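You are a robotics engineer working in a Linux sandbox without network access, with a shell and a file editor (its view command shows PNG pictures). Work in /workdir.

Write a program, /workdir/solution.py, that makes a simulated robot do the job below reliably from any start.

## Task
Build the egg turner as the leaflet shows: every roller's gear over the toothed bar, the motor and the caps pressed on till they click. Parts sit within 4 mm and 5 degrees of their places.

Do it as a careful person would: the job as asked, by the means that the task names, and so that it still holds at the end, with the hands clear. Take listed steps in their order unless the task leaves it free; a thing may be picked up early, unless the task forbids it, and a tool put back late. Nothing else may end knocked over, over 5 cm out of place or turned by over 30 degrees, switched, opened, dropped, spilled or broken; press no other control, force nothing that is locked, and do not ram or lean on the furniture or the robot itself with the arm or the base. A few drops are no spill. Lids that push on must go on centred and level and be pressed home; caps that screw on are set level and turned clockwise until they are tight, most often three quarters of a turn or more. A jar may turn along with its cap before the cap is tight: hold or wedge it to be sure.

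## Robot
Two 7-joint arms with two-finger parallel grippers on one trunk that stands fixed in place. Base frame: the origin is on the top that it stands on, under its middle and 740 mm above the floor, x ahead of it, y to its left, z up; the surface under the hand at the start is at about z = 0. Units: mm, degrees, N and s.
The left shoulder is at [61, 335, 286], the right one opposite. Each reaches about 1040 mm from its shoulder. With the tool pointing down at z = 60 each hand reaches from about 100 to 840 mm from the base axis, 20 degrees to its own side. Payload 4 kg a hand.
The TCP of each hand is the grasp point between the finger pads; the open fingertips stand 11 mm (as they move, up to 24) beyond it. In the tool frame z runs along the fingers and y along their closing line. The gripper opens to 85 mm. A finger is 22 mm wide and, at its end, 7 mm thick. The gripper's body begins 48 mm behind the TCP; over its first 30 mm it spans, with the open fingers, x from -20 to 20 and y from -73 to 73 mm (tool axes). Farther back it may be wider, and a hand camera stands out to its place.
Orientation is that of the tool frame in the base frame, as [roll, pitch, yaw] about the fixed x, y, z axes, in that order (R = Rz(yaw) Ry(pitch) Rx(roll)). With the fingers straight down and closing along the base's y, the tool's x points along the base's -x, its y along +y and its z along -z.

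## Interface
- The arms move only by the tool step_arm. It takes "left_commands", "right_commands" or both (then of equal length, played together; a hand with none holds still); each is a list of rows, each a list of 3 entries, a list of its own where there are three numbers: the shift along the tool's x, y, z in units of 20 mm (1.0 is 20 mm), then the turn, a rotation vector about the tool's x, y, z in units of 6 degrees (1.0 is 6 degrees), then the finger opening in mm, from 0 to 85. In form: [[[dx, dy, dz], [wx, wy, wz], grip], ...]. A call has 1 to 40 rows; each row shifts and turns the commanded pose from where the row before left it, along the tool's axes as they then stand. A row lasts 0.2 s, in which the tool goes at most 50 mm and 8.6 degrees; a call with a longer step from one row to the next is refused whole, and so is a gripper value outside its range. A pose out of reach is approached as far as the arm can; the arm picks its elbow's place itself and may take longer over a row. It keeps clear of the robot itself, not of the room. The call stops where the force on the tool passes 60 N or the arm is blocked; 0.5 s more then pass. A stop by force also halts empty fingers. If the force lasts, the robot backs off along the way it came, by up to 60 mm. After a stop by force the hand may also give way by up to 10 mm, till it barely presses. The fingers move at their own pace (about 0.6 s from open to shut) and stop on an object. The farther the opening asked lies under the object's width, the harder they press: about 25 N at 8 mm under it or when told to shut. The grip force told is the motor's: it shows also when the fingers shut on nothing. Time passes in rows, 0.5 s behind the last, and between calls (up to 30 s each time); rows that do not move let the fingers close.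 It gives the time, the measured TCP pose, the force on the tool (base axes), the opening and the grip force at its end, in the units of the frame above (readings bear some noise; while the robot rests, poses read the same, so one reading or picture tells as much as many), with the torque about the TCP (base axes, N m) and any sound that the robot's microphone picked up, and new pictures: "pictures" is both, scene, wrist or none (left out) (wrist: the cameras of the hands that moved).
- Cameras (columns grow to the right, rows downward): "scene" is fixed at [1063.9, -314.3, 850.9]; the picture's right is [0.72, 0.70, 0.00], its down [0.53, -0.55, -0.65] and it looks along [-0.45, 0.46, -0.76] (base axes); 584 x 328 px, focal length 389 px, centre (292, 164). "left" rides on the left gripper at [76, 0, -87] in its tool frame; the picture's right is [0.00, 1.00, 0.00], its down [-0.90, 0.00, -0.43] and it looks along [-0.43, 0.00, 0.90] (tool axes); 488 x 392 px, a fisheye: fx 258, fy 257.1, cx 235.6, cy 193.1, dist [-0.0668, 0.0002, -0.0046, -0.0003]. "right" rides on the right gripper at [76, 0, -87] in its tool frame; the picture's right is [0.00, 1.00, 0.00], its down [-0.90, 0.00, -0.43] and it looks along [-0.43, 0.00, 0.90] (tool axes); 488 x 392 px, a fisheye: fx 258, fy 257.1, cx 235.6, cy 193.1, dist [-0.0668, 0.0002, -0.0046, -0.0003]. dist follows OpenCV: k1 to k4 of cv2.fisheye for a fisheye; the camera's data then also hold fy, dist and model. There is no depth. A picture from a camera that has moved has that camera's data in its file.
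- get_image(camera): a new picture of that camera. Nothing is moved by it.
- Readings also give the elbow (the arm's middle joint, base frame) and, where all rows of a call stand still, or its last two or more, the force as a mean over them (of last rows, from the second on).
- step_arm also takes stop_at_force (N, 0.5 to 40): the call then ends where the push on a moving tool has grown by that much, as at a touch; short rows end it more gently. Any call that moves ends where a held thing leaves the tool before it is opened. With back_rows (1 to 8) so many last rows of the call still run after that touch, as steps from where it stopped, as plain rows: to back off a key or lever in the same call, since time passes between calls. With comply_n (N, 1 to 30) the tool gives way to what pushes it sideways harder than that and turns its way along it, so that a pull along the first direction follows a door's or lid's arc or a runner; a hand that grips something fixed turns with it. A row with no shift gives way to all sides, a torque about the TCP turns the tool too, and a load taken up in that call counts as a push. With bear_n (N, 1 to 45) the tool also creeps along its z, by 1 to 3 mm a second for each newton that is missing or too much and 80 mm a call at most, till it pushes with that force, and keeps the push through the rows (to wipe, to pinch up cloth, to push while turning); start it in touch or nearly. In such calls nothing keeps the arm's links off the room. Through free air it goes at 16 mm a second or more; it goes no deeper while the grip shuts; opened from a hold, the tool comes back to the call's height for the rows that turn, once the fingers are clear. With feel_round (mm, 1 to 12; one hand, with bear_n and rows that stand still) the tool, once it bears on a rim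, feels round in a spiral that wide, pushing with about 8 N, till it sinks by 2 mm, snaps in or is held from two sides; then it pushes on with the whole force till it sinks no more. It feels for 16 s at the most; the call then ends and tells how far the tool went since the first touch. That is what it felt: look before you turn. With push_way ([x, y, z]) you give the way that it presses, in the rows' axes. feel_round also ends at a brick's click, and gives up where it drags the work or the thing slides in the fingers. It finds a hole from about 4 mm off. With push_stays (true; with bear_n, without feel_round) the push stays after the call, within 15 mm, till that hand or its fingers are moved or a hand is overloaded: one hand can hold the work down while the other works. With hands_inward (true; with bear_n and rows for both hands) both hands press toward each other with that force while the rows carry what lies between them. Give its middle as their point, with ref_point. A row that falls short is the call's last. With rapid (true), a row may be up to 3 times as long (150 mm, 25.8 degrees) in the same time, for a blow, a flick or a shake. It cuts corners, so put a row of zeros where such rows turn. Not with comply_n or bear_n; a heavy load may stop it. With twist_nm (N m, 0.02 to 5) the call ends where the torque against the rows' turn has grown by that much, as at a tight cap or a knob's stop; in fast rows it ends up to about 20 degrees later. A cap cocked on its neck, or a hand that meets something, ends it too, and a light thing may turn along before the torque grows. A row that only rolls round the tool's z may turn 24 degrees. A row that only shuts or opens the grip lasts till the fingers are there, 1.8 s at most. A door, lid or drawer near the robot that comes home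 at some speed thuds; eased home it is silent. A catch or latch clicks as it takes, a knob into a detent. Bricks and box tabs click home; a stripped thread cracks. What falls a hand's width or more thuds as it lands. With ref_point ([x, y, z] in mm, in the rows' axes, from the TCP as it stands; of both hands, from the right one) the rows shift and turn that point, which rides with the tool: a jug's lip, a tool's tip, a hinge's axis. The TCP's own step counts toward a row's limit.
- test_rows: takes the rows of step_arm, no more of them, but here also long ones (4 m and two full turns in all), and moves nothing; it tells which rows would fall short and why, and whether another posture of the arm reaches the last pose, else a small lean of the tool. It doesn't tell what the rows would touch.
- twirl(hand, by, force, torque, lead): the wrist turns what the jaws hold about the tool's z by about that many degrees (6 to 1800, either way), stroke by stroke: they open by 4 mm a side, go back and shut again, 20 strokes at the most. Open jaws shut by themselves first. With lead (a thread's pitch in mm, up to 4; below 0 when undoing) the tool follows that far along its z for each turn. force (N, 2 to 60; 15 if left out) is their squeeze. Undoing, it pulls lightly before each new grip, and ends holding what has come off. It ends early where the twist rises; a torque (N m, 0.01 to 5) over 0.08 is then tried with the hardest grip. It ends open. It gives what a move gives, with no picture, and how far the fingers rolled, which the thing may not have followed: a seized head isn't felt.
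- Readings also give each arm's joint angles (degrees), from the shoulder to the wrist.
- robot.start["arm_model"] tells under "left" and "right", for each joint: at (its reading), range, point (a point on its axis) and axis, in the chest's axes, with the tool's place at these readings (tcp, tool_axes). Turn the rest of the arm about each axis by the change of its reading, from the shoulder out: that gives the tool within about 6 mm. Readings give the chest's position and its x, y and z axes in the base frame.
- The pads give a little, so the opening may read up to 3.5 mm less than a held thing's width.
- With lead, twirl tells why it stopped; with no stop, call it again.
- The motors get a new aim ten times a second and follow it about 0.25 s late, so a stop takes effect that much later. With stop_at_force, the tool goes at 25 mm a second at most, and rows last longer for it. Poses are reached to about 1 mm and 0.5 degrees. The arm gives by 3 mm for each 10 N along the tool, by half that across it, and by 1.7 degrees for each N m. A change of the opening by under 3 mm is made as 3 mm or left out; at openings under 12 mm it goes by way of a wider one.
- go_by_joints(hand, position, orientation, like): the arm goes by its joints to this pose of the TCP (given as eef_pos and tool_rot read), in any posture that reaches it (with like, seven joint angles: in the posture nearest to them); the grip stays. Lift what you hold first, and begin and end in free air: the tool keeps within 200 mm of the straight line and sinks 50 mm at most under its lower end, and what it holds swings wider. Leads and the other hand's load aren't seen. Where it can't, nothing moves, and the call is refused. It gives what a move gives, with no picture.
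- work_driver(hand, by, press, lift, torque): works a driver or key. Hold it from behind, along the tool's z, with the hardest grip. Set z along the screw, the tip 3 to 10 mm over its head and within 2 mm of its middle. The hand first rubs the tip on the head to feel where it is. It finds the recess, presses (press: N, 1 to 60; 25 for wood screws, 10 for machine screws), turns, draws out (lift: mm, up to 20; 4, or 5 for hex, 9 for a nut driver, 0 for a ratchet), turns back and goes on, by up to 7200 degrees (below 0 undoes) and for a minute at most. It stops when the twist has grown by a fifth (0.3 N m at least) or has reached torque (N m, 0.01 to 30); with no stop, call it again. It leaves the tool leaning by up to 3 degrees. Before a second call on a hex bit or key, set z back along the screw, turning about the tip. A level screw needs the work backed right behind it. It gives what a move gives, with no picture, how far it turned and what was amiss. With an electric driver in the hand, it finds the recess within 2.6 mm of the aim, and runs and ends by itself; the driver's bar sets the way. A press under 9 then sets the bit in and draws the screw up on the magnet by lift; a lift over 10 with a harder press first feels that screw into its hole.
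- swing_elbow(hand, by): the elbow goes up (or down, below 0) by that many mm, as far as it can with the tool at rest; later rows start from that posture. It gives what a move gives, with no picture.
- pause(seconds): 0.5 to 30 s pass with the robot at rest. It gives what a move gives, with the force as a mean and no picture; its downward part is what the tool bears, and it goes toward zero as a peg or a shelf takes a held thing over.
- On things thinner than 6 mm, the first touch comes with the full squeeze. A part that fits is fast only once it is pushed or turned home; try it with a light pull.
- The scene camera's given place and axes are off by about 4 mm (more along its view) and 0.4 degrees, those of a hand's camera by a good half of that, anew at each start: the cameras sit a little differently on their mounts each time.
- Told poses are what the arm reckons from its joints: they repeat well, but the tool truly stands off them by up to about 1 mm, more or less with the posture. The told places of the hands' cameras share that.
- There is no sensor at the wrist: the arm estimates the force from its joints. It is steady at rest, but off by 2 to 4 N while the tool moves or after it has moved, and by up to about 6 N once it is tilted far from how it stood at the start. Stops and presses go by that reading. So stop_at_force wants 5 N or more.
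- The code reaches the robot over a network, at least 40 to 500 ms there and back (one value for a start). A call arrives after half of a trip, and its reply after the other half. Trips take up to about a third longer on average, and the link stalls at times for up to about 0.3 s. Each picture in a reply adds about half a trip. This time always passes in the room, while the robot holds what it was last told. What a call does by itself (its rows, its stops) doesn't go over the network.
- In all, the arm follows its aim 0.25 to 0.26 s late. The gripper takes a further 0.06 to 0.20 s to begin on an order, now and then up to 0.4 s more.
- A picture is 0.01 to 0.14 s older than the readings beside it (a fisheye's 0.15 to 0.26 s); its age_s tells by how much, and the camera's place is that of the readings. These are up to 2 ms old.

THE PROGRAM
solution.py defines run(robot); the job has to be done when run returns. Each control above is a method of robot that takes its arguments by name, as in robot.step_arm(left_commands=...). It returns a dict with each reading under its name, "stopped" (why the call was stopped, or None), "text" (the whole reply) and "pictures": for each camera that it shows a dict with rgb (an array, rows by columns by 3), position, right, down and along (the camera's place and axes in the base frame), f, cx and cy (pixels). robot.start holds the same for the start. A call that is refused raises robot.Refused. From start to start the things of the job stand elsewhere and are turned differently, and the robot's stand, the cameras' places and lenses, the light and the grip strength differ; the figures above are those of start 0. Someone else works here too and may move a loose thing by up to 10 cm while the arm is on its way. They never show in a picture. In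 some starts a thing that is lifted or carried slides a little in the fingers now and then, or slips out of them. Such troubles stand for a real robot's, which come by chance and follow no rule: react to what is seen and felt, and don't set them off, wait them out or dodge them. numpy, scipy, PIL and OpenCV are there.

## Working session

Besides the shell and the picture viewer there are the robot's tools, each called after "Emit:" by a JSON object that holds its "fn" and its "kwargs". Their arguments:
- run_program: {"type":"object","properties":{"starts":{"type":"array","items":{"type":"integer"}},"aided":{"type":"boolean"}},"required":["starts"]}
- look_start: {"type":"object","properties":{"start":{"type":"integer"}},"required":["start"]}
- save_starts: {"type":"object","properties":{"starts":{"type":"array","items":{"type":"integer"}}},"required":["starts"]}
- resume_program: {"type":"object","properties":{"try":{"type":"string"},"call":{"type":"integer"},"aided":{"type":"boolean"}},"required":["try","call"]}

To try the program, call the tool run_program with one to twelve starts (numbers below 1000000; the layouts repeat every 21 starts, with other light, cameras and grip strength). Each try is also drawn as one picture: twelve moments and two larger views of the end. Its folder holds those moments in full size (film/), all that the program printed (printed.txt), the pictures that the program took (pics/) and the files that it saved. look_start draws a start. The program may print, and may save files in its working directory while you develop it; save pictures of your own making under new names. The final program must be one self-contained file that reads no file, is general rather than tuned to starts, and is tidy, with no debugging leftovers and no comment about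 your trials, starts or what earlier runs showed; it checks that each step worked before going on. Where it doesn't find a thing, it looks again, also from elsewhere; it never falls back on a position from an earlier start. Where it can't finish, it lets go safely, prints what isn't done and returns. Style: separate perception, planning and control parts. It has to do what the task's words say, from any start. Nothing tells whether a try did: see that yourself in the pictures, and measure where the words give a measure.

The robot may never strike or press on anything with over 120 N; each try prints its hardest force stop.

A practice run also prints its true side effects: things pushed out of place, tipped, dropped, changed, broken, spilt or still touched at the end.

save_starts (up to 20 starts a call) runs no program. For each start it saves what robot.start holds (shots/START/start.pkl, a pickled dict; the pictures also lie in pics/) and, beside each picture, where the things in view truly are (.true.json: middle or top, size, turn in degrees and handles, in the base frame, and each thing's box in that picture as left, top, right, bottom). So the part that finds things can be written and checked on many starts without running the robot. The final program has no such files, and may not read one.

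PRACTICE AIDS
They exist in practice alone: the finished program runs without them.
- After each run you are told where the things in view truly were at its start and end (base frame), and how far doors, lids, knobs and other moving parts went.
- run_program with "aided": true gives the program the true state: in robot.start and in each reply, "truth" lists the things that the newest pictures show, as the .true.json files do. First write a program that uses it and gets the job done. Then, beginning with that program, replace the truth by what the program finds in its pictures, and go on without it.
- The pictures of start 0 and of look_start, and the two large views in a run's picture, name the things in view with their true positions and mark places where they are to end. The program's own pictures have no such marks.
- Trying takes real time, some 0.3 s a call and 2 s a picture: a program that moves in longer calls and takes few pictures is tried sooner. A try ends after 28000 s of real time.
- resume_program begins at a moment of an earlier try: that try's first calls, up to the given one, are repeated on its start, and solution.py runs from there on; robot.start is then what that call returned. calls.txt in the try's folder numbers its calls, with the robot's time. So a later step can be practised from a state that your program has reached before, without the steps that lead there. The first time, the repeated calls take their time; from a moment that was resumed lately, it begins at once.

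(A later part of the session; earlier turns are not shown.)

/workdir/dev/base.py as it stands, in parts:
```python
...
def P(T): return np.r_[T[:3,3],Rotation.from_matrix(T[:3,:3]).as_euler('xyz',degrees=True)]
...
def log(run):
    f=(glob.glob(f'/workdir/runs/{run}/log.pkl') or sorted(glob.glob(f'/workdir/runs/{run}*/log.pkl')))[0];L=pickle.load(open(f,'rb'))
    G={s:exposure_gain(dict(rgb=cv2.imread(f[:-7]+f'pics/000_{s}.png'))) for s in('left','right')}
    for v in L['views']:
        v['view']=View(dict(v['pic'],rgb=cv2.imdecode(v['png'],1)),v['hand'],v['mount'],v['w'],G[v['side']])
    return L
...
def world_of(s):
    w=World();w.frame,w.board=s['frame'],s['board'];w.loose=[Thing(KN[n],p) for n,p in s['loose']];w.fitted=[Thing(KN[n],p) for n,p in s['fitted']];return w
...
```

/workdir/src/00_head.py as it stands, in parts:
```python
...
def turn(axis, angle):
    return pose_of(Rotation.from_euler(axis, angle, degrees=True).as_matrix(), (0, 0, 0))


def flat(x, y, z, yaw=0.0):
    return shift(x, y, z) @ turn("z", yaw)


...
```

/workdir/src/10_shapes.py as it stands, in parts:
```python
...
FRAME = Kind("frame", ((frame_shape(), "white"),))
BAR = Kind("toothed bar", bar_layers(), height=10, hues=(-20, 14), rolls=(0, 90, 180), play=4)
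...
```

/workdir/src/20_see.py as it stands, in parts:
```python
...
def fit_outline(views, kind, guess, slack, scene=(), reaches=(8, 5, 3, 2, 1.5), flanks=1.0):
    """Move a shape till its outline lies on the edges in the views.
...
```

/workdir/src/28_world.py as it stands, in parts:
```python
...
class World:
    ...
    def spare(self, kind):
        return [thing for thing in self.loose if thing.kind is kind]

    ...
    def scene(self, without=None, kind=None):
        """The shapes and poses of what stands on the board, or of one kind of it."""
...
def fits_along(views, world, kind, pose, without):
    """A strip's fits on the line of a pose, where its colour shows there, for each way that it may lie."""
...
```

View /workdir/v/a.png

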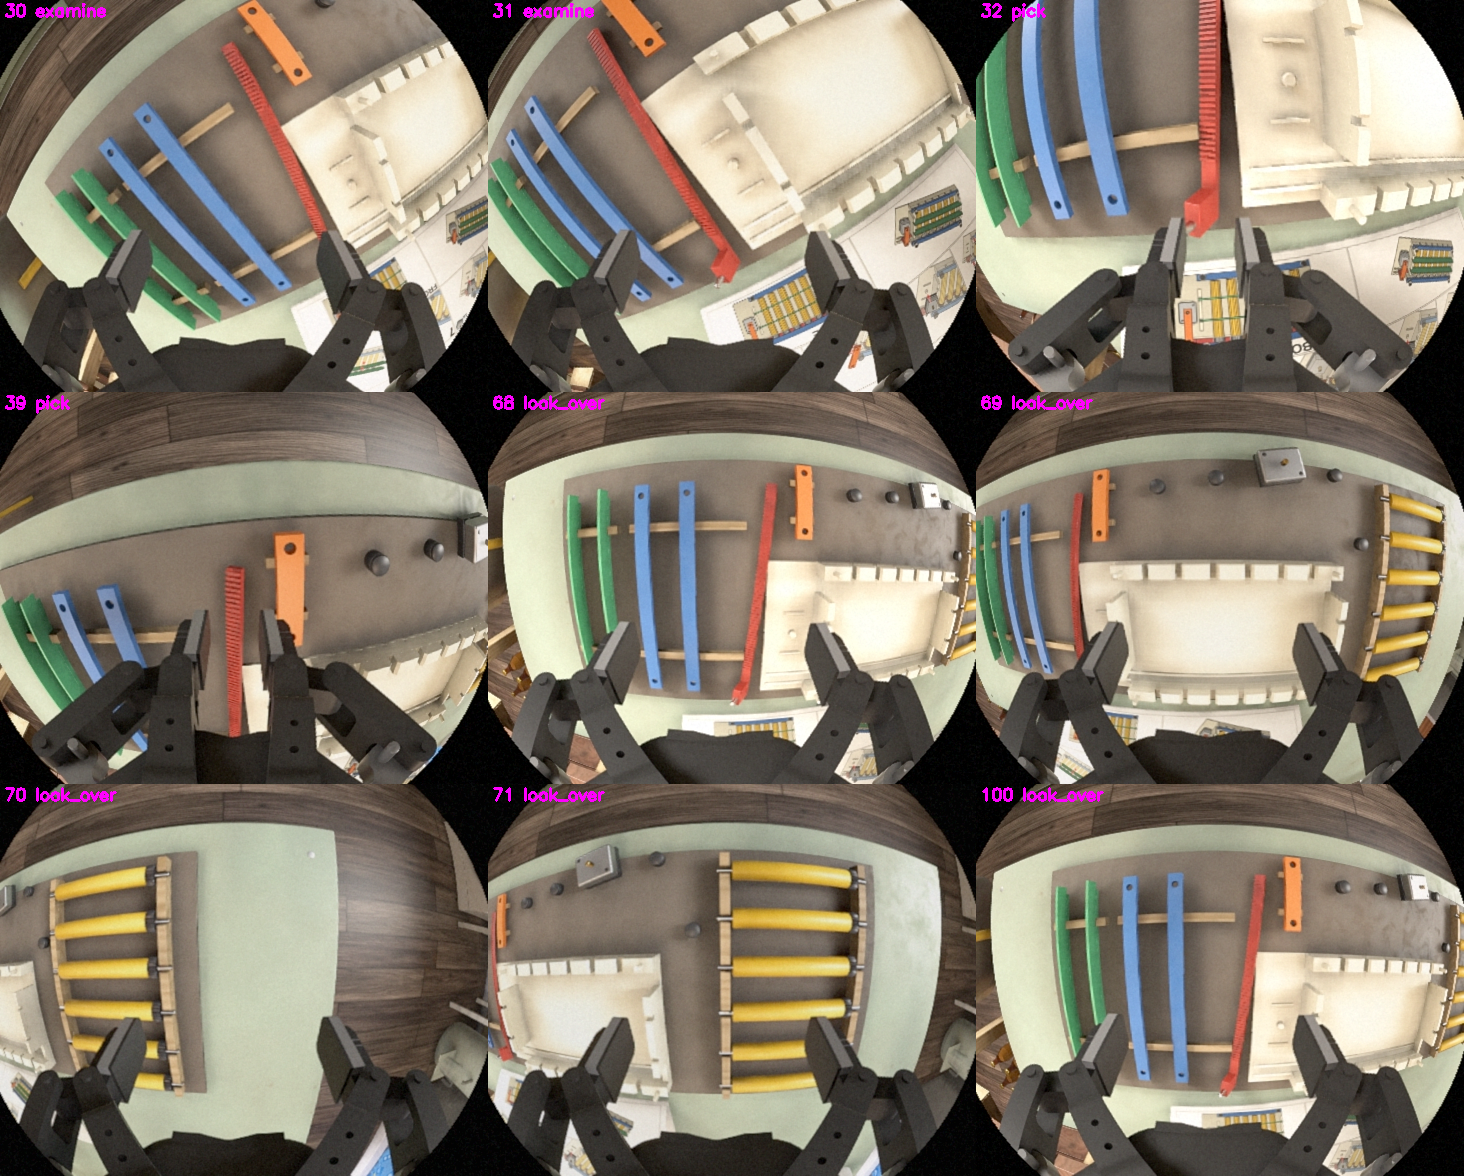

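```bash
cd /workdir; cat src/30_plan.py | sed -n 1,330p
```

```text
# ======================================================================================
# Planning
# ======================================================================================

SHOULDERS = {"left": np.array([61.0, 335.0, 286.0]), "right": np.array([61.0, -335.0, 286.0])}
WRIST_TO_TCP, REACH, WRIST_TURN = 309.5, 714.0, 140.0
CLEAR_HEIGHT = 140.0            # of the TCP, at which a held part passes over everything
CAMERA_PLACE = np.array([76.0, 0.0, -87.0])
STEEPEST_LEAN = 51.0
MEETING_PLACE = (590.0, 0.0, 140.0)     # where a part goes from hand to hand

# The leaflet's steps in their order: each part with its seats in the frame.
SEATS = {
    BAR: [flat(MOTOR_X - BAR_PIN_X, BAR_Y, FLOOR)],
    ROLLER: [flat(x, 0, 22.55, 90) for x in NOTCHES[::-1]],
    KEEPER: [flat(0, y, WALL_TOP + 4) for y in (82, -82)],
    CAP: [flat(x, y, WALL_TOP + 8 + 7.5) for x, y in PINS[::-1]],
    MOTOR: [flat(MOTOR_X, 0, FLOOR)],
    DRIVE_ARM: [flat(MOTOR_X, BAR_Y / 2, FLOOR + MOTOR_TOP + 4.6, 90)],
    DIVIDER: [flat(0, y, 50.4) for y in SLOTS[::-1]],
}
# How high over its seat a part is still free of it, and how far it is shifted for another try.
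ENTRY = {BAR: 10, ROLLER: 28, KEEPER: 22, CAP: 14, MOTOR: 12, DRIVE_ARM: 18, DIVIDER: 23}
STEP = {BAR: 0.8, ROLLER: 1.6, KEEPER: 0.8, CAP: 0.8, MOTOR: 0.8, DRIVE_ARM: 0.8, DIVIDER: 1.0}
UNSEEN_END = {ROLLER: 0.7, DRIVE_ARM: 0.3}      # by how much a held part's round end stands out farther than it looks


def open_seats(world, kind):
    """The seats that may be filled next. The drive arm's follows the pin of the bar."""
    seats = [seat for seat in SEATS[kind] if all(apart(seat, thing.seat) > 10 for thing in world.in_frame(kind))]
    if kind is DRIVE_ARM and seats:
        aside = apply(world.in_frame(BAR)[0].pose, (BAR_PIN_X, 0, 0))[0] - MOTOR_X
        return [shift(x=aside / 2) @ seats[0] @ turn("z", -np.degrees(aside / BAR_Y))]
    return seats if kind is CAP else seats[:1]


@dataclasses.dataclass
class Grasp:
    hold: np.ndarray            # the hand's pose in the part's coordinates
    width: float                # of the part between the pads
    opening: float              # of the fingers as they come down over it
    cost: float = 0.0
    final: bool = True          # whether the part can be put into its seat from this grasp


@dataclasses.dataclass
class Move:
    """Take a thing with one hand and bring it to a seat, to a free place or to the other hand."""
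    side: str
    thing: Thing
    grasp: Grasp
    goal: np.ndarray            # in the frame's coordinates for a seat, else in the base frame
    seat: np.ndarray = None
    onward: "Move" = None       # the other hand's move, which takes the thing over at the goal


def nearer_side(pose):
    return min(SHOULDERS, key=lambda side: np.linalg.norm(pose[:3, 3] - SHOULDERS[side]))


def bearing(side, pose):
    x, y = (pose[:3, 3] - SHOULDERS[side])[:2]
    return float(np.degrees(np.arctan2(y, x)))


def wrist_of(pose):
    return apply(pose, (0, 0, -WRIST_TO_TCP))


def raised(pose, height=CLEAR_HEIGHT):
    return shift(z=max(0.0, height - pose[2, 3])) @ pose


def stretch(side, pose):
    return float(np.linalg.norm(wrist_of(raised(pose)) - SHOULDERS[side]))


def reaches(side, pose, margin=0.0):
    """Whether an arm gets to a pose, with its wrist clear of the leaflet behind the board."""
    x, _, z = wrist_of(pose)
    return (stretch(side, pose) <= REACH + margin and x + margin > 330 + max(0.0, 330 - z)
            and abs(wrap(yaw_of(pose) - bearing(side, pose))) <= WRIST_TURN + margin
            and 180 - tilt_of(pose) <= STEEPEST_LEAN + margin)


def pulled_in(side, pose):
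    """The pose moved toward the shoulder till the arm reaches it."""
    while stretch(side, pose) > REACH:
        way = (SHOULDERS[side] - wrist_of(pose))[:2]
        pose = shift(*(5 * way / np.linalg.norm(way))) @ pose
    return pose


def camera_pose(place, yaw, lean=0.0):
    """The hand's pose that puts its camera at a place."""
    pose = hand_pose((0, 0, 0), yaw, lean)
    return shift(*(np.asarray(place, float) - apply(pose, CAMERA_PLACE))) @ pose


def look_pose(side, target, yaw, height, slant=15.0, aside=0.0):
    """A pose from which the camera, that high over the target and that far to its left, looks back at it."""
    def candidate(turned, lean):
        place = target[:2] + height * np.tan(np.radians(slant)) * heading(turned) + aside * heading(turned + 90)
        return camera_pose(np.r_[place, target[2] + height], turned, lean)

    outward = bearing(side, shift(*target))
    pose = candidate(outward + np.clip(wrap(yaw - outward), -WRIST_TURN + 15, WRIST_TURN - 15), 0)
    if stretch(side, pose) < REACH + 30:
        return pulled_in(side, pose)
    for lean in (0, 10, 20):
        pose = candidate(outward, lean)
        if reaches(side, pose):
            break
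    return pulled_in(side, pose)


def route(side, start, goal, via=()):
    """Poses from start to goal, over some (x, y) places, that turn the wrist the way it can go."""
    yaws = [bearing(side, p) + wrap(yaw_of(p) - bearing(side, p)) for p in (start, goal)]
    tilts = [six_of(inverse(hand_pose(p[:3, 3], yaw)) @ p) for p, yaw in zip((start, goal), yaws)]
    turning = abs(yaws[1] - yaws[0]) + np.linalg.norm(tilts[1] - tilts[0])
    places = np.array([start[:2, 3], *via, goal[:2, 3]])
    marks = np.r_[0, np.cumsum(np.linalg.norm(np.diff(places, axis=0), axis=1))]
    count = int(np.ceil(max(turning / 7.5, np.hypot(marks[-1], goal[2, 3] - start[2, 3]) / 36, 1)))
    poses = []
    for share in np.arange(1, count + 1) / count:
        def mix(a, b):
            return a + (b - a) * share
        pose = hand_pose((0, 0, mix(start[2, 3], goal[2, 3])), mix(*yaws)) @ nudge(mix(*tilts))
        detour = [np.interp(share * marks[-1], marks, c) for c in places.T] - mix(places[0], places[-1])
        poses.append(shift(*((mix(wrist_of(start), wrist_of(goal)) - wrist_of(pose))[:2] + detour)) @ pose)
    return poses


def low_route(world, side, start, goal, hanging):
    """Poses that carry a small part round the frame and no higher than need be, so that a fall does little harm.

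    hanging is how far the part reaches down under the TCP.
    """
    def cost(poses):
        local = apply(inverse(world.frame), [pose[:3, 3] for pose in poses])
        over_frame = (np.abs(local[:, :2]) < (142, 100)).all(1).sum()
        return len(poses) + 5 * over_frame + 100 * sum(not reaches(side, pose, margin=8) for pose in poses)

    corners = apply(world.frame, [(x, y, 0) for x in (-168, 168) for y in (-128, 98)])[:, :2]
    vias = [via for count in (0, 1, 2) for via in itertools.permutations(corners, count)]
    poses = [start, start] + min((route(side, start, goal, via) for via in vias), key=cost)
    points = np.vstack([apply(pose, shape.skin) for shape, pose in world.scene()])
    loose = max([world.level + 18] + [apply(t.pose, t.kind.shape.corners)[:, 2].max() for t in world.loose])
    tops = [points[np.linalg.norm(points[:, :2] - p[:2, 3], axis=1) < 55, 2].max(initial=loose) for p in poses]
    heights = maximum_filter1d(tops, 3) + 12 + hanging
    return [shift(z=height - pose[2, 3]) @ pose for pose, height in zip(poses, heights)] + [goal]


def hold_at(point, flip, lean, depth, width, roll=0.0):
    """The hand's pose that has a point depth behind the fingertips, in the middle between the pads."""
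    return (turn("z", flip) @ shift(*point) @ turn("x", 180 + roll) @ turn("y", lean)
            @ shift(z=depth - fingertip(width)))


def lying(thing):
    return 45 < tilt_of(thing.pose) < 135


def grasps(thing):
    """The ways to take a thing. The camera's side of the hand is toward the near end of a strip."""
    kind, found = thing.kind, []

    def add(width, opening, flips, places, leans, depth, final=True, rolls=(0,), base=np.eye(4), cost=0.0):
        for flip, (rank, (x, z)), lean, roll in itertools.product(flips, enumerate(places), leans, rolls):
            hold = base @ hold_at((x, 0, z), flip, lean, depth - 11 * np.sin(np.radians(abs(lean))), width, roll)
            total = cost + rank + (abs(lean) + abs(roll)) / 8
            found.extend([Grasp(hold, width, opening, total, final), Grasp(hold, width, width + 5, total + 4, final)])

    both, leans = (0, 180), (0, 10, -10, 20, -20)
    if kind.topples and lying(thing):
        quarter = np.copysign(90, thing.pose[2, 1])
        length, thickness, width = np.ptp(kind.body, axis=0)
        along = min(45, length / 2 - 14)
        for depth in (thickness / 2 + 3, thickness / 2 - 0.7):
            add(width, width + 12, both, [(along, 0), (-along, 0)], leans, depth, final=False,
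                base=shift(*kind.middle) @ turn("x", -quarter), cost=-depth)
        for way in (1, -1) if kind is BAR else ():
            add(24, 34, [way * quarter], [(0, 0)], (25 * way, 35 * way, 45 * way), 4, final=False,
                base=shift(126.5, 0, 14) @ turn("x", -quarter))
    elif kind is BAR and tilt_of(thing.pose) > 90:
        add(11, 25, both, [(x, 0) for x in (35, 10, 60, 85, -15)], leans, 3, final=False,
            base=shift(z=3.5) @ turn("x", 180))
    elif kind is BAR:
        add(11, 26, [180], [(-126.5, 20)], leans, 8)
        add(11, 26, [0], [(126.5, 20)], leans, 8, final=False)
    elif kind is ROLLER:
        add(22, 32, both, [(-7, 0), (20, 0), (-25, 0)], (0,), 5.5, rolls=(0, 10, -10))
        add(22, 32, both, [(-7, 0), (20, 0), (-25, 0)], leans[1:], 6.5, rolls=(0, 10, -10))
    elif kind is KEEPER:
        add(16, 28, both, [(36, 0)], leans[:3], 3)
        add(16, 24, both, [(0, 0), (50, 0)], leans, 3, final=False)
    elif kind is DRIVE_ARM:
        add(18, 28, both, [(-22, 0)], leans[:3], 3)
        add(18, 26, both, [(0, 0), (22, 0)], leans, 3, final=False)
    elif kind is DIVIDER:
        add(4, 20, both, [(30, 8), (55, 8)], leans, 7)
    elif kind is MOTOR and tilt_of(thing.pose) > 45:
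        size = np.array([40, 50, MOTOR_TOP])
        for closing in np.eye(3)[np.abs(thing.pose[2, :3]) < 0.6]:
            along = np.cross(closing, thing.pose[2, :3])
            along /= np.linalg.norm(along)
            up = np.cross(along, closing)
            places = [(x, np.abs(up) @ size / 2 - under) for x, under in ((0, 9), (0, 4), (8, 9), (-8, 9))]
            add(closing @ size, closing @ size + 12, both, places, leans + (30, -30, 45, -45), 7, final=False,
                base=pose_of(np.transpose([along, closing, up]), (0, 0, MOTOR_TOP / 2)))
    elif kind is MOTOR:
        level = inverse(thing.pose) @ flat(*apply(thing.pose, (0, 0, 22)), yaw_of(thing.pose)) @ shift(z=-22)
        add(50, 62, both, [(0, 22), (0, 26)], leans, 7)
        for base in (np.eye(4), level):
            add(50, 62, both, [(0, 22), (0, 26)], leans + (30, -30), 7, final=False, base=base)
            add(40, 52, (90, 270), [(0, 22), (0, 26)], leans + (30, -30), 7, final=False, base=base)
    elif lying(thing):
        add(16.5, 28, both, [(0, 0), (3, 0), (-3, 0), (5.5, 0), (-5.5, 0)], leans + (25, -25, 45, -45), 6.6,
            final=False, rolls=(0, 15, -15), base=turn("y", -90))
        add(15, 25, (90, 270), [(0, 0), (4, 0), (-4, 0), (0, 4), (0, 8.3)], leans + (30, 45), 6.6, final=False,
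            base=turn("y", -90), cost=3)
    else:
        upright = tilt_of(thing.pose) < 90
        add(17, 28, range(0, 360, 15), [(0, 0), (4, 0), (-4, 0), (0, 3)], (0, 10, 20) + (() if upright else (-25,)),
            5, final=upright, base=np.eye(4) if upright else turn("y", 180))
    free = [grasp for grasp in found if abs(grasp.hold[0, 3] - thing.covered) > 44
            and all(np.linalg.norm(six_of(inverse(hand) @ thing.pose @ grasp.hold)) > 7 for hand in thing.tried)]
    return sorted(free, key=lambda grasp: grasp.cost)


def hand_room(hand, grasp, obstacles):
    """The room that the fingers have round a part, both open and shut on it."""
    points = np.vstack([gripper_shape(int(opening)).skin for opening in (grasp.width, grasp.opening)])
    points = apply(hand, points)
    return clearance(points[points[:, 2] < 100], obstacles)


def seat_variants(kind, seat):
    turns = range(0, 360, 15) if kind is CAP else (0, 180) if kind.reversible else (0,)
    return [seat @ turn("z", angle) for angle in turns]


def carried(kind, hold):
    """The hold as it counts for setting down: a roller may turn about its own axle."""
    if kind is not ROLLER:
        return hold
    return turn("x", -np.degrees(np.arctan2(hold[2, 1] * np.sign(hold[1, 1]), abs(hold[1, 1])))) @ hold


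def seat_under(world, thing, seats):
    """The seat that a loose part already lies in, if there is one."""
    for seat in seats:
        variants = seat_variants(thing.kind, seat)
        if min(offset(thing.kind, thing.pose, world.frame @ variant) for variant in variants) < 0.75 * thing.kind.play:
            return seat
    return None


def gripped(kind, grasp, before):
    """A part's pose in the hand once the pads have squared it, from its pose there before they shut."""
    planned = inverse(grasp.hold)
    slid = shift(before[0, 3] - planned[0, 3], 0, before[2, 3] - planned[2, 3]) @ planned
    return inverse(carried(kind, inverse(slid)))


def seat_cost(world, side, kind, variant, hold):
    """What speaks against filling a seat this way round; None where the hand can't."""
    in_frame = variant @ carried(kind, hold)
    hand = world.frame @ in_frame
    if not reaches(side, hand) or (kind is DRIVE_ARM and in_frame[1, 3] < BAR_Y / 2):
        return None
    if kind is CAP:
        return abs(wrap(yaw_of(in_frame) + 90)) / 30
    return abs(wrap(yaw_of(hand) - bearing(side, hand))) / 100


def way_in(kind, goal, hold, steps):
    """A held part's poses in the frame on its way into a seat, shifted by some steps toward the camera's side.

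    The bar comes down clear of the rear wall, and leans on that wall, its free end first, to find its channel;
    its steps lead away from the wall. A divider dips its far end between the end walls and leans on the one
    there, so the near end clears the other.
    """
    facing = flat(*apply(goal, (0, 0, kind.shape.low[2])), yaw_of(goal @ inverse(hold)))
    entry, aside = ENTRY[kind], steps * STEP[kind]

    def pose(x, z, pitch=0.0):
        return facing @ shift(x + aside, 0, z) @ turn("y", -pitch) @ inverse(facing) @ goal

    if kind is BAR:
        leaning = flat(MOTOR_X, BAR_Y + 0.5 - aside, 0, -0.35) @ shift(-MOTOR_X, -BAR_Y) @ goal
        return [shift(0, -2.5, entry + 2) @ goal, shift(z=entry) @ leaning, leaning]
    if kind is DIVIDER:
        return [pose(2.5, entry + 2, 2.5), pose(2.5, 8, 2.5), pose(-1.2, 8, 2.5), pose(-1.2, 0)]
    return [pose(-UNSEEN_END.get(kind, 0.0), z) for z in (entry + 2, entry, 0)]


def plan_seating(world, thing, seats, sides, least_room=0.0):
    """The best move that takes a thing straight to one of the seats, with its cost; or None."""
    obstacles, options = world.obstacles(thing), []
    for grasp, (side, side_cost) in itertools.product(grasps(thing), sides.items()):
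        hand = thing.pose @ grasp.hold
        if grasp.final and reaches(side, hand):
            cost = grasp.cost + side_cost + abs(wrap(yaw_of(hand) - bearing(side, hand))) / 100
            options.append((cost, side, grasp))
    best = None
    for cost, side, grasp in sorted(options, key=lambda option: option[0]):
        if best and cost >= best[0]:
            break
        ends = [(extra + 2 * rank, seat, variant) for rank, seat in enumerate(seats)
                for variant in seat_variants(thing.kind, seat)
                for extra in [seat_cost(world, side, thing.kind, variant, grasp.hold)] if extra is not None]
        room = hand_room(thing.pose @ grasp.hold, grasp, obstacles) if ends else -np.inf
        if room > least_room:
            extra, seat, variant = min(ends, key=lambda end: end[0])
            cost += extra + max(0.0, 2 - room) * 2
            if not best or cost < best[0]:
                best = cost, Move(side, thing, grasp, variant, seat)
    return best


def free_spots(world, thing, attitudes):
    """Places with room around them, each in every attitude: the strips' rack, then the roomiest on the board."""
    scene, places = world.scene(thing), []
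    for x, y in itertools.product(range(-120, 121, 30), range(-400, 401, 20)):
        place = apply(world.board, (x, y, 0))
        ring = np.array([np.r_[place[:2] + r * heading(a), world.level + 5]
                         for r in (0, 20, 40) for a in range(0, 360, 45)])
        room = clearance(ring, scene)
```

```bash
cd /workdir; cat > dev/t.py <<'E'
from base import *
L=log('033_start726');V=L['views']
for a in (46,58,68,100):
    vs=[V[i]['view'] for i in range(a,a+4)];w=world_of(V[a]['state']);w.loose=[]
    f=fit_outline(vs,FRAME,w.frame,(15,15,3,.01,.01,5),[],(12,8,5,3,2,1.5))
    print(a,[V[i]['who'][0] for i in range(a,a+4)],P(w.frame),P(f.pose),'%.2f %d %.2f'%(f.support,f.seen,f.ends))
    for v in vs:
        g=fit_outline([v],FRAME,w.frame,np.full(6,.3),[],(2,));print('    ',np.round(v.eye),'%.2f %d'%(g.support,g.seen))
for idx in ((30,31),(33,34),(37,38),(40,41)):
    vs=[V[i]['view'] for i in idx];w=world_of(V[idx[0]]['state']);th=w.spare(BAR)[0] if w.spare(BAR) else None
    for yaw in (174,-6):
      for roll in (0,-25,25):
        g=flat(573,357 if roll else 350,33,yaw)@turn('x',roll)
        f=fit_outline(vs,BAR,g,(10,10,4,8 if roll else .1,3,5),w.scene(th),(8,5,3,2,1.5))
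        print(idx,yaw,roll,P(f.pose),'%.2f %d %.2f'%(f.support,f.seen,f.ends))
E
OMP_NUM_THREADS=1 python dev/t.py 2>&1 | tail -60; grep -n "class Kind" -A75 src/10_shapes.py | head -130
```

```text
46 ['look_over', 'look_over', 'look_over', 'look_over'] [530.66 149.9    9.2    0.     0.    90.07] [525.72 150.21   6.02   0.    -0.    89.83] 0.60 1727 0.62
     [661. 389. 302.] 0.93 408
     [660. 169. 302.] 0.83 603
     [ 659. -294.  296.] 0.97 147
     [659. -53. 296.] 0.96 473
58 ['examine', 'examine', 'examine', 'examine'] [530.51 149.68   9.81   0.    -0.    89.97] [531.4  150.45  11.01  -0.     0.    90.09] 0.83 1255 0.87
     [818. 380. 242.] 0.77 303
     [779. 272. 221.] 0.79 368
     [660. 396. 242.] 0.87 318
     [621. 289. 222.] 0.90 268
68 ['look_over', 'look_over', 'look_over', 'look_over'] [530.72 149.56   8.29   0.    -0.    90.1 ] [527.29 149.89   8.67  -0.    -0.    89.21] 0.53 1684 0.79
     [660. 389. 302.] 0.89 400
     [660. 168. 302.] 0.87 604
     [ 658. -293.  297.] 0.99 149
     [659. -53. 297.] 0.96 471
100 ['look_over', 'look_over', 'look_over', 'look_over'] [530.91 149.67   8.95   0.    -0.    90.04] [528.16 149.85   8.69   0.    -0.01  89.15] 0.52 1673 0.80
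     [660. 389. 302.] 0.91 388
     [659. 170. 303.] 0.89 604
     [ 660. -293.  296.] 0.99 150
     [659. -53. 296.] 0.96 478
(30, 31) 174 0 [559.28 351.37  13.33   0.    -0.04 174.07] 0.79 357 0.23
(30, 31) 174 -25 [572.76 352.42  27.61 -18.99  -6.77 173.82] 0.62 312 0.53
(30, 31) 174 25 [584.26 349.35  37.91  15.84  -2.58 173.95] 0.38 439 0.27
(30, 31) -6 0 [568.62 350.45  13.16  -0.    -0.19  -6.01] 0.75 378 0.35
(30, 31) -6 -25 [569.34 350.8   31.76 -14.48   2.88  -6.09] 0.36 475 0.21
(30, 31) -6 25 [569.72 351.99  14.21  13.05  -2.56  -5.89] 0.51 496 0.33
(33, 34) 174 0 [538.85 354.25  10.34   0.01   0.16 174.17] 0.71 538 0.30
(33, 34) 174 -25 [570.79 357.    31.18 -23.36  -2.75 173.48] 0.42 494 0.23
(33, 34) 174 25 [571.39 351.19  21.29  34.97  -0.22 174.06] 0.45 543 0.42
(33, 34) -6 0 [568.54 351.22  10.3   -0.01  -0.11  -5.86] 0.78 537 0.23
(33, 34) -6 -25 [572.11 349.31  11.21 -25.72  -0.17  -5.86] 0.79 530 0.19
(33, 34) -6 25 [569.32 357.99  32.2   37.98   0.17  -5.92] 0.41 522 0.19
(37, 38) 174 0 [551.4  353.08  10.84   0.01  -0.01 174.11] 0.72 547 0.25
(37, 38) 174 -25 [573.11 355.33  20.99 -42.53  -5.04 172.89] 0.46 528 0.26
(37, 38) 174 25 [571.55 351.59  20.76  27.22  -1.89 173.67] 0.43 533 0.31
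(37, 38) -6 0 [580.83 350.04  10.79  -0.01   0.02  -5.9 ] 0.80 501 0.08
(37, 38) -6 -25 [579.46 354.99  34.91 -13.95   1.81  -6.35] 0.45 491 0.51
(37, 38) -6 25 [571.53 353.19  11.97  38.64   0.07  -5.89] 0.79 505 0.17
(40, 41) 174 0 [539.5  354.29  10.63   0.01  -0.06 174.13] 0.67 537 0.27
(40, 41) 174 -25 [573.75 355.14  20.66 -40.53  -5.59 172.81] 0.46 527 0.23
(40, 41) 174 25 [570.07 352.26  22.06  23.82   0.49 174.23] 0.44 532 0.30
(40, 41) -6 0 [567.34 351.43  10.42  -0.01   0.02  -5.89] 0.79 521 0.24
(40, 41) -6 -25 [572.21 351.86  20.81 -21.78   5.39  -7.27] 0.46 522 0.19
(40, 41) -6 25 [571.84 353.15  11.71  38.41  -0.01  -5.86] 0.79 506 0.14
178:class Kind:
179-    """What is known of one sort of thing."""
180-    name: str
181-    layers: tuple               # (shape, colour) pairs; the first shape is the whole thing
182-    height: float = 0.0         # of its origin over the board, where the kit offers it
183-    hues: tuple = None
184-    contrast: float = 15.0      # the least step in its colour that counts as an edge
185-    tolerance: float = 0.8      # how many pixels an edge may lie off its outline
186-    reversible: bool = False    # whether half a turn about the upright leaves it the same
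187-    rolls: tuple = (0,)         # the turns about its length in which a strip may come to lie
188-    play: float = 3.0           # how far off its seat it may seem to be while it sits there
189-    toppled_layers: tuple = ()  # what to seek instead once it is far from upright
190-
191-    @property
192-    def shape(self):
193-        return self.layers[0][0]
194-
195-    @property
196-    def colour(self):
197-        return self.layers[0][1]
198-
199-    @property
200-    def topples(self):
201-        return 90 in self.rolls
202-
203-    @property
204-    def body(self):
205-        """The corners of the coloured solids that make up most of its length."""
206-        solids = self.shape.solids[:self.shape.coloured]
207-        return np.vstack([solid for solid in solids if np.ptp(solid[:, 0]) > self.shape.high[0]])
208-
209-    @property
210-    def middle(self):
211-        return (self.body.min(0) + self.body.max(0)) / 2
212-
213-
214-TABLE_SHAPE = Shape([box((0, 1200), (-1000, 1000), (-50, 0))], spacing=500)
215-RESTS = Shape(wooden_rests(), spacing=10)
216-BOARD = Kind("board", ((Shape([box((-160, 160), (-430, 430), (-BOARD_THICKNESS, 0))], spacing=8), "dark"),),
217-             reversible=True)
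218-FRAME = Kind("frame", ((frame_shape(), "white"),))
219-BAR = Kind("toothed bar", bar_layers(), height=10, hues=(-20, 14), rolls=(0, 90, 180), play=4)
220-ROLLER = Kind("roller",
221-              ((Shape([lathe([(11, -72.5), (11, 62)], axis=0)],
222-                      [lathe([(12.3, 62), (12.3, 72.5)], axis=0),
223-                       lathe([(2.25, -88), (2.25, 88)], axis=0, sides=8)]), "yellow"),),
224-              height=17, hues=(38, 68), play=5)
225-KEEPER = Kind("keeper strip", ((Shape([box((-130, 130), (-8, 8), (-4, 4))], spacing=2), "blue"),),
226-              height=14, hues=(195, 245), contrast=10, reversible=True, rolls=(0, 90), play=4.5)
227-DRIVE_ARM = Kind("drive arm", ((Shape([box((-43, 43), (-9, 9), (-4.3, 4.3))], spacing=1.5), "orange"),),
228-                 height=12.5, hues=(13, 36), contrast=7, tolerance=1.0, reversible=True, rolls=(0, 90))
229-DIVIDER = Kind("lane divider",
230-               ((Shape([box((-130, 130), (-2, 2), (-6.5, 14.5)), box((-120.5, 120.5), (-2, 2), (-14.5, 0))],
231-                       spacing=2), "green"),),
232-               height=14.5, hues=(85, 175), contrast=8, reversible=True, rolls=(0, 90), play=4)
233-CAP = Kind("cap", ((Shape([lathe([(7.6, -7.5), (8.5, 4), (8.5, 6.5), (7.5, 7.5)], sides=32)], spacing=1.5),
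234-                    "soot"),), height=7.5, contrast=6, reversible=True)
235-MOTOR = Kind("motor", motor_layers(), contrast=10, tolerance=1.2, reversible=True,
236-             toppled_layers=toppled_motor_layers())
237-OPEN_PADS = Kind("finger pads",
238-                 ((Shape([box((-11.1, 8.4), (42.8 * side, 51.1 * side), (-25, 11)) for side in (-1, 1)],
239-                         [box(xs, (inner * side, 70 * side), zs) for side in (-1, 1)
240-                          for xs, inner, zs in (((-14, 14), 42, (-50, -16)), ((-8, 12), 46, (-30, 4)))],
241-                         spacing=1), "any"),), contrast=40)
242-
243-
```

```bash
cd /workdir; cat > dev/t.py <<'E'
from base import *
L=log('033_start726');V=L['views']
for idx in ((30,31),(33,34),(37,38),(40,41)):
    vs=[V[i]['view'] for i in idx];w=world_of(V[idx[0]]['state']);th=w.spare(BAR)[0] if w.spare(BAR) else None
    for roll in (0,-25,25):
      for sl in (.1,8):
        g=flat(572,348,12,174)@turn('x',roll)
        f=fit_outline(vs,BAR,g,(10,10,4,sl,3,5),w.scene(th),(8,5,3,2,1.5))
        print(idx,roll,sl,P(f.pose),'%.2f %d %.2f  score %.2f'%(f.support,f.seen,f.ends,f.score))
    for f in fits_along(vs,w,BAR,th.pose,th): print('   along',P(f.pose),'%.2f %d %.2f score %.2f'%(f.support,f.seen,f.ends,f.score))
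E
OMP_NUM_THREADS=1 python dev/t.py 2>&1 | tail -60; sed -n 330,465p src/30_plan.py; sed -n 120,231p src/20_see.py
```

```text
(30, 31) 0 0.1 [572.07 350.17  12.86  -0.     0.14 174.01] 0.83 359 0.20  score 0.89
(30, 31) 0 8 [572.46 349.36  11.39  24.87   0.25 173.99] 0.95 442 0.85  score 1.21
(30, 31) -25 0.1 [572.   352.32  11.61 -25.01   0.03 174.07] 0.90 403 0.37  score 1.01
(30, 31) -25 8 [572.44 352.92  12.14 -37.62   0.07 174.04] 0.83 447 0.20  score 0.89
(30, 31) 25 0.1 [572.44 349.35  11.39  25.     0.25 173.99] 0.96 442 0.85  score 1.21
(30, 31) 25 8 [572.35 349.33  11.41  25.5    0.26 174.  ] 0.97 442 0.88  score 1.23
   along [572.08 350.14  12.98  -0.     0.   174.06] 0.82 359 0.20 score 0.88
   along [572.32 355.69  10.32  84.22   0.3   -5.83] 0.81 352 0.28 score 0.89
   along [571.96 350.44  17.73 171.92   0.12 174.02] 0.83 437 0.35 score 0.94
(33, 34) 0 0.1 [567.   351.38  10.23   0.01   0.21 174.14] 0.78 538 0.20  score 0.84
(33, 34) 0 8 [572.42 350.58  10.18   4.97   0.25 174.11] 0.85 486 0.46  score 0.99
(33, 34) -25 0.1 [564.17 353.18  10.72 -25.02   0.53 174.15] 0.72 536 0.35  score 0.82
(33, 34) -25 8 [561.46 354.14  11.43 -38.59   0.18 174.14] 0.78 529 0.31  score 0.87
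(33, 34) 25 0.1 [572.56 349.29  10.99  25.     0.14 174.17] 0.97 537 0.99  score 1.26
(33, 34) 25 8 [572.58 349.3   10.97  24.74   0.15 174.17] 0.97 537 0.99  score 1.26
   along [571.15 350.95  10.27  -0.    -0.    -5.86] 0.79 531 0.21 score 0.85
   along [571.35 354.46  12.98  90.     0.    -5.76] 0.47 511 0.15 score 0.51
   along [ 572.04  351.02   17.4  -177.49    0.06  174.13] 0.80 519 0.39 score 0.92
(37, 38) 0 0.1 [565.25 351.66  10.65   0.02   0.07 174.09] 0.77 533 0.24  score 0.84
(37, 38) 0 8 [563.18 351.62  10.78   4.57  -0.07 174.09] 0.78 533 0.28  score 0.87
(37, 38) -25 0.1 [562.76 353.4   11.1  -25.02   0.35 174.09] 0.74 536 0.38  score 0.85
(37, 38) -25 8 [562.12 354.13  11.87 -37.72  -0.02 174.09] 0.77 529 0.36  score 0.88
(37, 38) 25 0.1 [573.45 349.29  11.42  24.99  -0.05 174.13] 0.96 524 0.94  score 1.24
(37, 38) 25 8 [573.54 349.31  11.4   24.56  -0.05 174.12] 0.97 524 0.93  score 1.25
   along [567.44 351.42  10.56  -0.     0.    -5.92] 0.79 519 0.22 score 0.86
   along [571.73 354.53  13.68 -90.     0.   174.22] 0.40 507 0.21 score 0.47
   along [ 572.67  351.09   17.64 -177.16    0.04  174.09] 0.81 515 0.36 score 0.92
(40, 41) 0 0.1 [565.53 351.63  10.4    0.01   0.11 174.12] 0.77 532 0.25  score 0.85
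(40, 41) 0 8 [565.88 351.36  10.48   4.46   0.01 174.12] 0.81 530 0.29  score 0.89
(40, 41) -25 0.1 [562.53 353.44  10.84 -25.02   0.41 174.12] 0.74 536 0.37  score 0.85
(40, 41) -25 8 [561.29 354.2   11.59 -37.57   0.05 174.12] 0.77 528 0.28  score 0.85
(40, 41) 25 0.1 [573.15 349.32  11.14  24.99   0.   174.15] 0.99 524 0.99  score 1.29
(40, 41) 25 8 [573.23 349.35  11.13  24.57   0.   174.15] 0.98 524 0.99  score 1.28
   along [567.38 351.43  10.32  -0.     0.    -5.89] 0.79 521 0.24 score 0.86
   along [570.58 347.32  12.72 -90.     0.    -5.97] 0.46 515 0.09 score 0.49
   along [ 572.39  351.09   17.44 -177.5     0.07  174.12] 0.81 513 0.35 score 0.92
        room = clearance(ring, scene)
        if room > 2:
            places.append((np.hypot(x + 20, (y + 30) / 3) / 20 - room, np.r_[place[:2], world.level]))
    places = [place for _, place in sorted(places, key=lambda item: item[0])[:40]]
    rack = [np.r_[apply(world.board, (0, y, 0))[:2], world.level + 10] for y in range(200, 321, 15)]
    across = [a for a in attitudes if abs(a[0, 0]) > 0.99 and thing.kind.shape.high[0] > 100]
    return [*itertools.product(rack, across), *itertools.product(places, attitudes)]


def set_down_pose(thing, grasp, place, attitude):
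    """The part's pose when it, or else a fingertip, has just come down to a place."""
    corners = np.vstack([thing.kind.shape.corners, apply(grasp.hold, gripper_shape(int(grasp.width)).corners)])
    heights = apply(attitude, corners)[:, 2]
    own = heights[:len(thing.kind.shape.corners)].min()
    lowest = min(own, heights.min() - 0.5)
    return shift(*place) @ shift(z=-lowest) @ attitude if own - lowest < 3.5 else None


def has_room(side, thing, grasp, goal, obstacles):
    """Whether a hand can set a thing down at a goal without touching anything else."""
    hand = goal @ carried(thing.kind, grasp.hold)
    return (reaches(side, hand) and hand_room(shift(z=3) @ hand, grasp, obstacles) > 2
            and clearance(apply(shift(z=5) @ goal, thing.kind.shape.skin), obstacles) > 4)


def takes(world, thing, sides, least_room, suits=lambda grasp: True):
    """The dozen best pairs of a hand and a suitable grasp with which a thing can be taken where it lies."""
    obstacles = world.obstacles(thing)
    pairs = sorted(itertools.product(sides, grasps(thing)), key=lambda pair: sides[pair[0]] + pair[1].cost)
    good = ((side, grasp) for side, grasp in pairs if reaches(side, thing.pose @ grasp.hold) and suits(grasp)
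            and hand_room(thing.pose @ grasp.hold, grasp, obstacles) > least_room)
    return list(itertools.islice(good, 12))


@contextlib.contextmanager
def supposing(thing, pose):
    was, thing.pose = thing.pose, pose
    try:
        yield
    finally:
        thing.pose = was


def all_round(thing, attitude):
    """An attitude at every heading, those that turn the thing least first."""
    attitudes = [turn("z", yaw) @ attitude for yaw in range(-180, 180, 30)]
    return sorted(attitudes, key=lambda a: -np.trace(a[:3, :3].T @ thing.pose[:3, :3]))


def plan_setting_down(world, thing, sides, attitude, least_room, useful=lambda: True):
    """A move that sets a thing down on a free place in an attitude, if it is of use there."""
    def suits(grasp):
        return (180 - tilt_of(attitude @ grasp.hold) <= STEEPEST_LEAN
                and set_down_pose(thing, grasp, (0, 0, 0), attitude) is not None)

    obstacles, verdicts, ways = world.obstacles(thing), {}, takes(world, thing, sides, least_room, suits)
    spots = free_spots(world, thing, all_round(thing, attitude)) if ways else []
    for (side, grasp), (number, spot) in itertools.product(ways, enumerate(spots)):
        goal = set_down_pose(thing, grasp, *spot)
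        if has_room(side, thing, grasp, goal, obstacles):
            if number not in verdicts:
                with supposing(thing, goal):
                    verdicts[number] = useful()
            if verdicts[number]:
                return Move(side, thing, grasp, goal)
    return None


def plan_handing_over(world, thing, seats, sides, least_room):
    """A move for a strip on its side: one hand turns it half way up, and the other takes it from there."""
    @functools.cache
    def onward(taker, yaw, covered):
        return plan_move(world, Thing(thing.kind, meeting(yaw), covered=covered), seats, {taker: 0.0})

    def meeting(yaw):
        return flat(*MEETING_PLACE, yaw) @ turn("x", np.copysign(44, thing.pose[2, 1]))

    yaws = (0, 180, 25, -25, 155, -155, 45, -45, 135, -135)
    for (side, grasp), yaw in itertools.product(takes(world, thing, sides, least_room), yaws):
        hand = meeting(yaw) @ grasp.hold
        from_own_side = hand[1, 2] * SHOULDERS[side][1] < 0
        if from_own_side and reaches(side, hand):
            move = onward("right" if side == "left" else "left", yaw, round(grasp.hold[0, 3]))
            if move:
                return Move(side, thing, grasp, meeting(yaw), onward=dataclasses.replace(move, thing=thing))
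    return None


def plan_putting_aside(world, move, hold):
    """Where to set down a part that is held badly; failing a free place, where it was taken."""
    thing, obstacles = move.thing, world.obstacles()
    grasp = dataclasses.replace(move.grasp, hold=inverse(hold))
    for spot in free_spots(world, thing, all_round(thing, np.eye(4))) if move.onward is None else ():
        goal = set_down_pose(thing, grasp, *spot)
        if goal is not None and has_room(move.side, thing, grasp, goal, obstacles):
            return goal
    return thing.pose


def tipped(pose, tilt):
    """The attitude that is tilted by some angle over the same edge as a pose."""
    x, y = pose[2, :2]
    return turn("x", np.copysign(tilt, y)) if abs(y) > abs(x) else turn("y", np.copysign(tilt, -x))


def plan_move(world, thing, seats, sides):
    """The next move for a thing: to a seat, or else one that brings it nearer to that; or None.

    A cap, the motor or the bar that has toppled is tipped toward its next side; its weight does the rest.
    """
    def direct(hands, least_room):
        if thing.kind in (CAP, MOTOR) and tilt_of(thing.pose) > 45:
            tilt = 17 if lying(thing) else 107 if thing.kind is CAP else 95
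            return plan_setting_down(world, thing, hands, tipped(thing.pose, tilt), least_room)
        if thing.kind is BAR and lying(thing):
            return plan_setting_down(world, thing, hands, turn("x", roll / 6), least_room, useful)
        if thing.kind is BAR and tilt_of(thing.pose) > 90:
            return plan_setting_down(world, thing, hands, turn("x", 140), least_room)
        if thing.kind.topples and lying(thing):
            return plan_handing_over(world, thing, seats, hands, least_room)
        seating = plan_seating(world, thing, seats, hands, least_room)
        return seating and seating[1]

    def useful():
        return direct(dict.fromkeys(SHOULDERS, 0.0), 0.3) is not None

    roll = np.copysign(90, thing.pose[2, 1]) * lying(thing)
    quarters = round(tilt_of(thing.pose) / 90)
    attitude = tipped(thing.pose, 90 * quarters) if thing.kind in (CAP, MOTOR) else turn("x", roll)
    for least_room in (0.3, -2.5):
        move = direct(sides, least_room) or plan_setting_down(world, thing, sides, attitude, least_room, useful)
        if move:
            return move
    return None


        else:
            keep[keep] = (other > np.minimum(own, distance[keep]) - 2) & (own > distance[keep] - 2 + 10 * offset)
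    return rim[keep], pixels[keep], normals[keep]


def find_edges(view, image, pixels, normals, reach):
    """Along each normal: how far off the strongest edge lies, and how strong it is."""
    steps = np.arange(-reach - 1, reach + 1.01, 0.25)
    line = pixels[:, None] + normals[:, None] * steps[:, None]
    across = normals[:, None, ::-1] * (1, -1)
    profile = np.mean([view.sample(image, line + k * across) for k in (-1, 0, 1)], axis=0)
    fall = profile[:, :-6] - profile[:, 6:]
    fall = fall[..., 0] if image.shape[2] == 1 else np.linalg.norm(fall, axis=2)
    best, rows = fall[:, 1:-1].argmax(1) + 1, np.arange(len(pixels))
    before, peak, after = (fall[rows, best + k] for k in (-1, 0, 1))
    offset = steps[3:-3][best] + 0.25 * np.clip((after - before) / (4 * peak - 2 * (before + after) + 1e-9), -1, 1)
    return offset, np.where((peak >= before) & (peak >= after), peak, 0.0)


@dataclasses.dataclass
class Marks:
    points: np.ndarray          # on a shape's outline, in its own coordinates
    edges: np.ndarray           # the pixels of the edges next to them
    normals: np.ndarray
    found: np.ndarray           # whether that edge is strong enough to count
    across: np.ndarray          # whether the outline runs across the shape's length there


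def edge_marks(view, kind, pose, scene, reach):
    marks = []
    for shape, colour in kind.toppled_layers if kind.toppled_layers and tilt_of(pose) > 25 else kind.layers:
        rim, pixels, normals = outline(view, shape, pose, scene)
        offset, strength = find_edges(view, view.tint(colour, even=reach > 2), pixels, normals, reach)
        marks.append((shape.points[rim], pixels + normals * offset[:, None], normals,
                      strength > kind.contrast, np.abs(shape.tangents[rim, 0]) < 0.5))
    return Marks(*(np.concatenate(column) for column in zip(*marks)))


def edge_misses(view, marks, pose, mount):
    misses = ((marks.edges - view.project(apply(pose, marks.points), view.hand @ mount)) * marks.normals).sum(1)
    return misses[marks.found]


def adjust(misses, state, slack, reach, trust=1.0):
    """One robust least-squares step toward the state that makes the misses small."""
    miss = misses(state)
    slope = np.column_stack([(miss - misses(state + step)) / 0.01 for step in 0.01 * np.eye(len(state))])
    change = np.zeros(len(state))
    for scale in np.geomspace(reach, max(0.4, reach / 5), 6):
        weight = trust / (1 + ((miss - slope @ change) / scale) ** 2)
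        normal = slope.T @ (slope * weight[:, None]) + np.diag(slack ** -2.0)
        change = np.linalg.solve(normal, slope.T @ (weight * miss) - state / slack ** 2)
    return state + change


@dataclasses.dataclass
class Fit:
    pose: np.ndarray
    seen: int = 0               # how many outline points were expected in the pictures
    support: float = 0.0        # the share of them that the pictures bear out
    ends: float = 0.0           # that share among the points at the shape's ends

    @property
    def score(self):
        return (self.support + 0.3 * self.ends) * min(1.0, self.seen / 20)


def fit_outline(views, kind, guess, slack, scene=(), reaches=(8, 5, 3, 2, 1.5), flanks=1.0):
    """Move a shape till its outline lies on the edges in the views.

    slack tells how far the guess may be off: three shifts and three turns in the shape's axes.
    flanks is the weight of a point on the shape's long sides against one on its ends.
    The state's last entry is the blur's share: how much wider than its shape a thing looks.
    """
    slack, state = np.r_[slack, 0.3], np.zeros(7)
    for reach in reaches:
        marks = [edge_marks(view, kind, guess @ nudge(state), scene, reach) for view in views]
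        found, across = np.concatenate([m.found for m in marks]), np.concatenate([m.across for m in marks])
        if found.sum() < 8:
            return Fit(guess @ nudge(state), len(found))

        def misses(x):
            pose = guess @ nudge(x)
            return np.concatenate([edge_misses(v, m, pose, v.mount) for v, m in zip(views, marks)]) - x[6]

        state = adjust(misses, state, slack, reach, np.where(across, 1.0, flanks)[found])
    miss = np.full(len(found), np.inf)
    miss[found] = np.abs(misses(state))
    ends = np.mean(miss[across] < 1.5 * kind.tolerance) if across.sum() > 1 else 0.5
    return Fit(guess @ nudge(state), len(found), float(np.mean(miss < kind.tolerance)), float(ends))


def fit_mount(views, frame):
    """Fit the camera's seat on its hand, and the frame's pose, to the frame and the open pads."""
    slack = np.array([20, 20, 5, 0.05, 0.05, 10, 0.3, 3, 3, 5, 0.5, 0.5, 0.5, 0.3])
    told, state = views[0].mount, np.zeros(len(slack))
    for reach in (10, 6, 4, 3, 2, 1.5):
        frame_marks = [edge_marks(view, FRAME, frame @ nudge(state), (), reach) for view in views]
        pad_marks = [edge_marks(view, OPEN_PADS, view.hand, None, reach) for view in views]

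        def misses(x):
            pose, mount = frame @ nudge(x), told @ nudge(x[7:])
            return np.concatenate(
                [edge_misses(v, m, pose, mount) - x[6] for v, m in zip(views, frame_marks)]
                + [edge_misses(v, m, v.hand, mount) - x[13] for v, m in zip(views, pad_marks)])

        state = adjust(misses, state, slack, reach)
        for view in views:
            view.mount = told @ nudge(state[7:])
    return told @ nudge(state[7:]), frame @ nudge(state)
```

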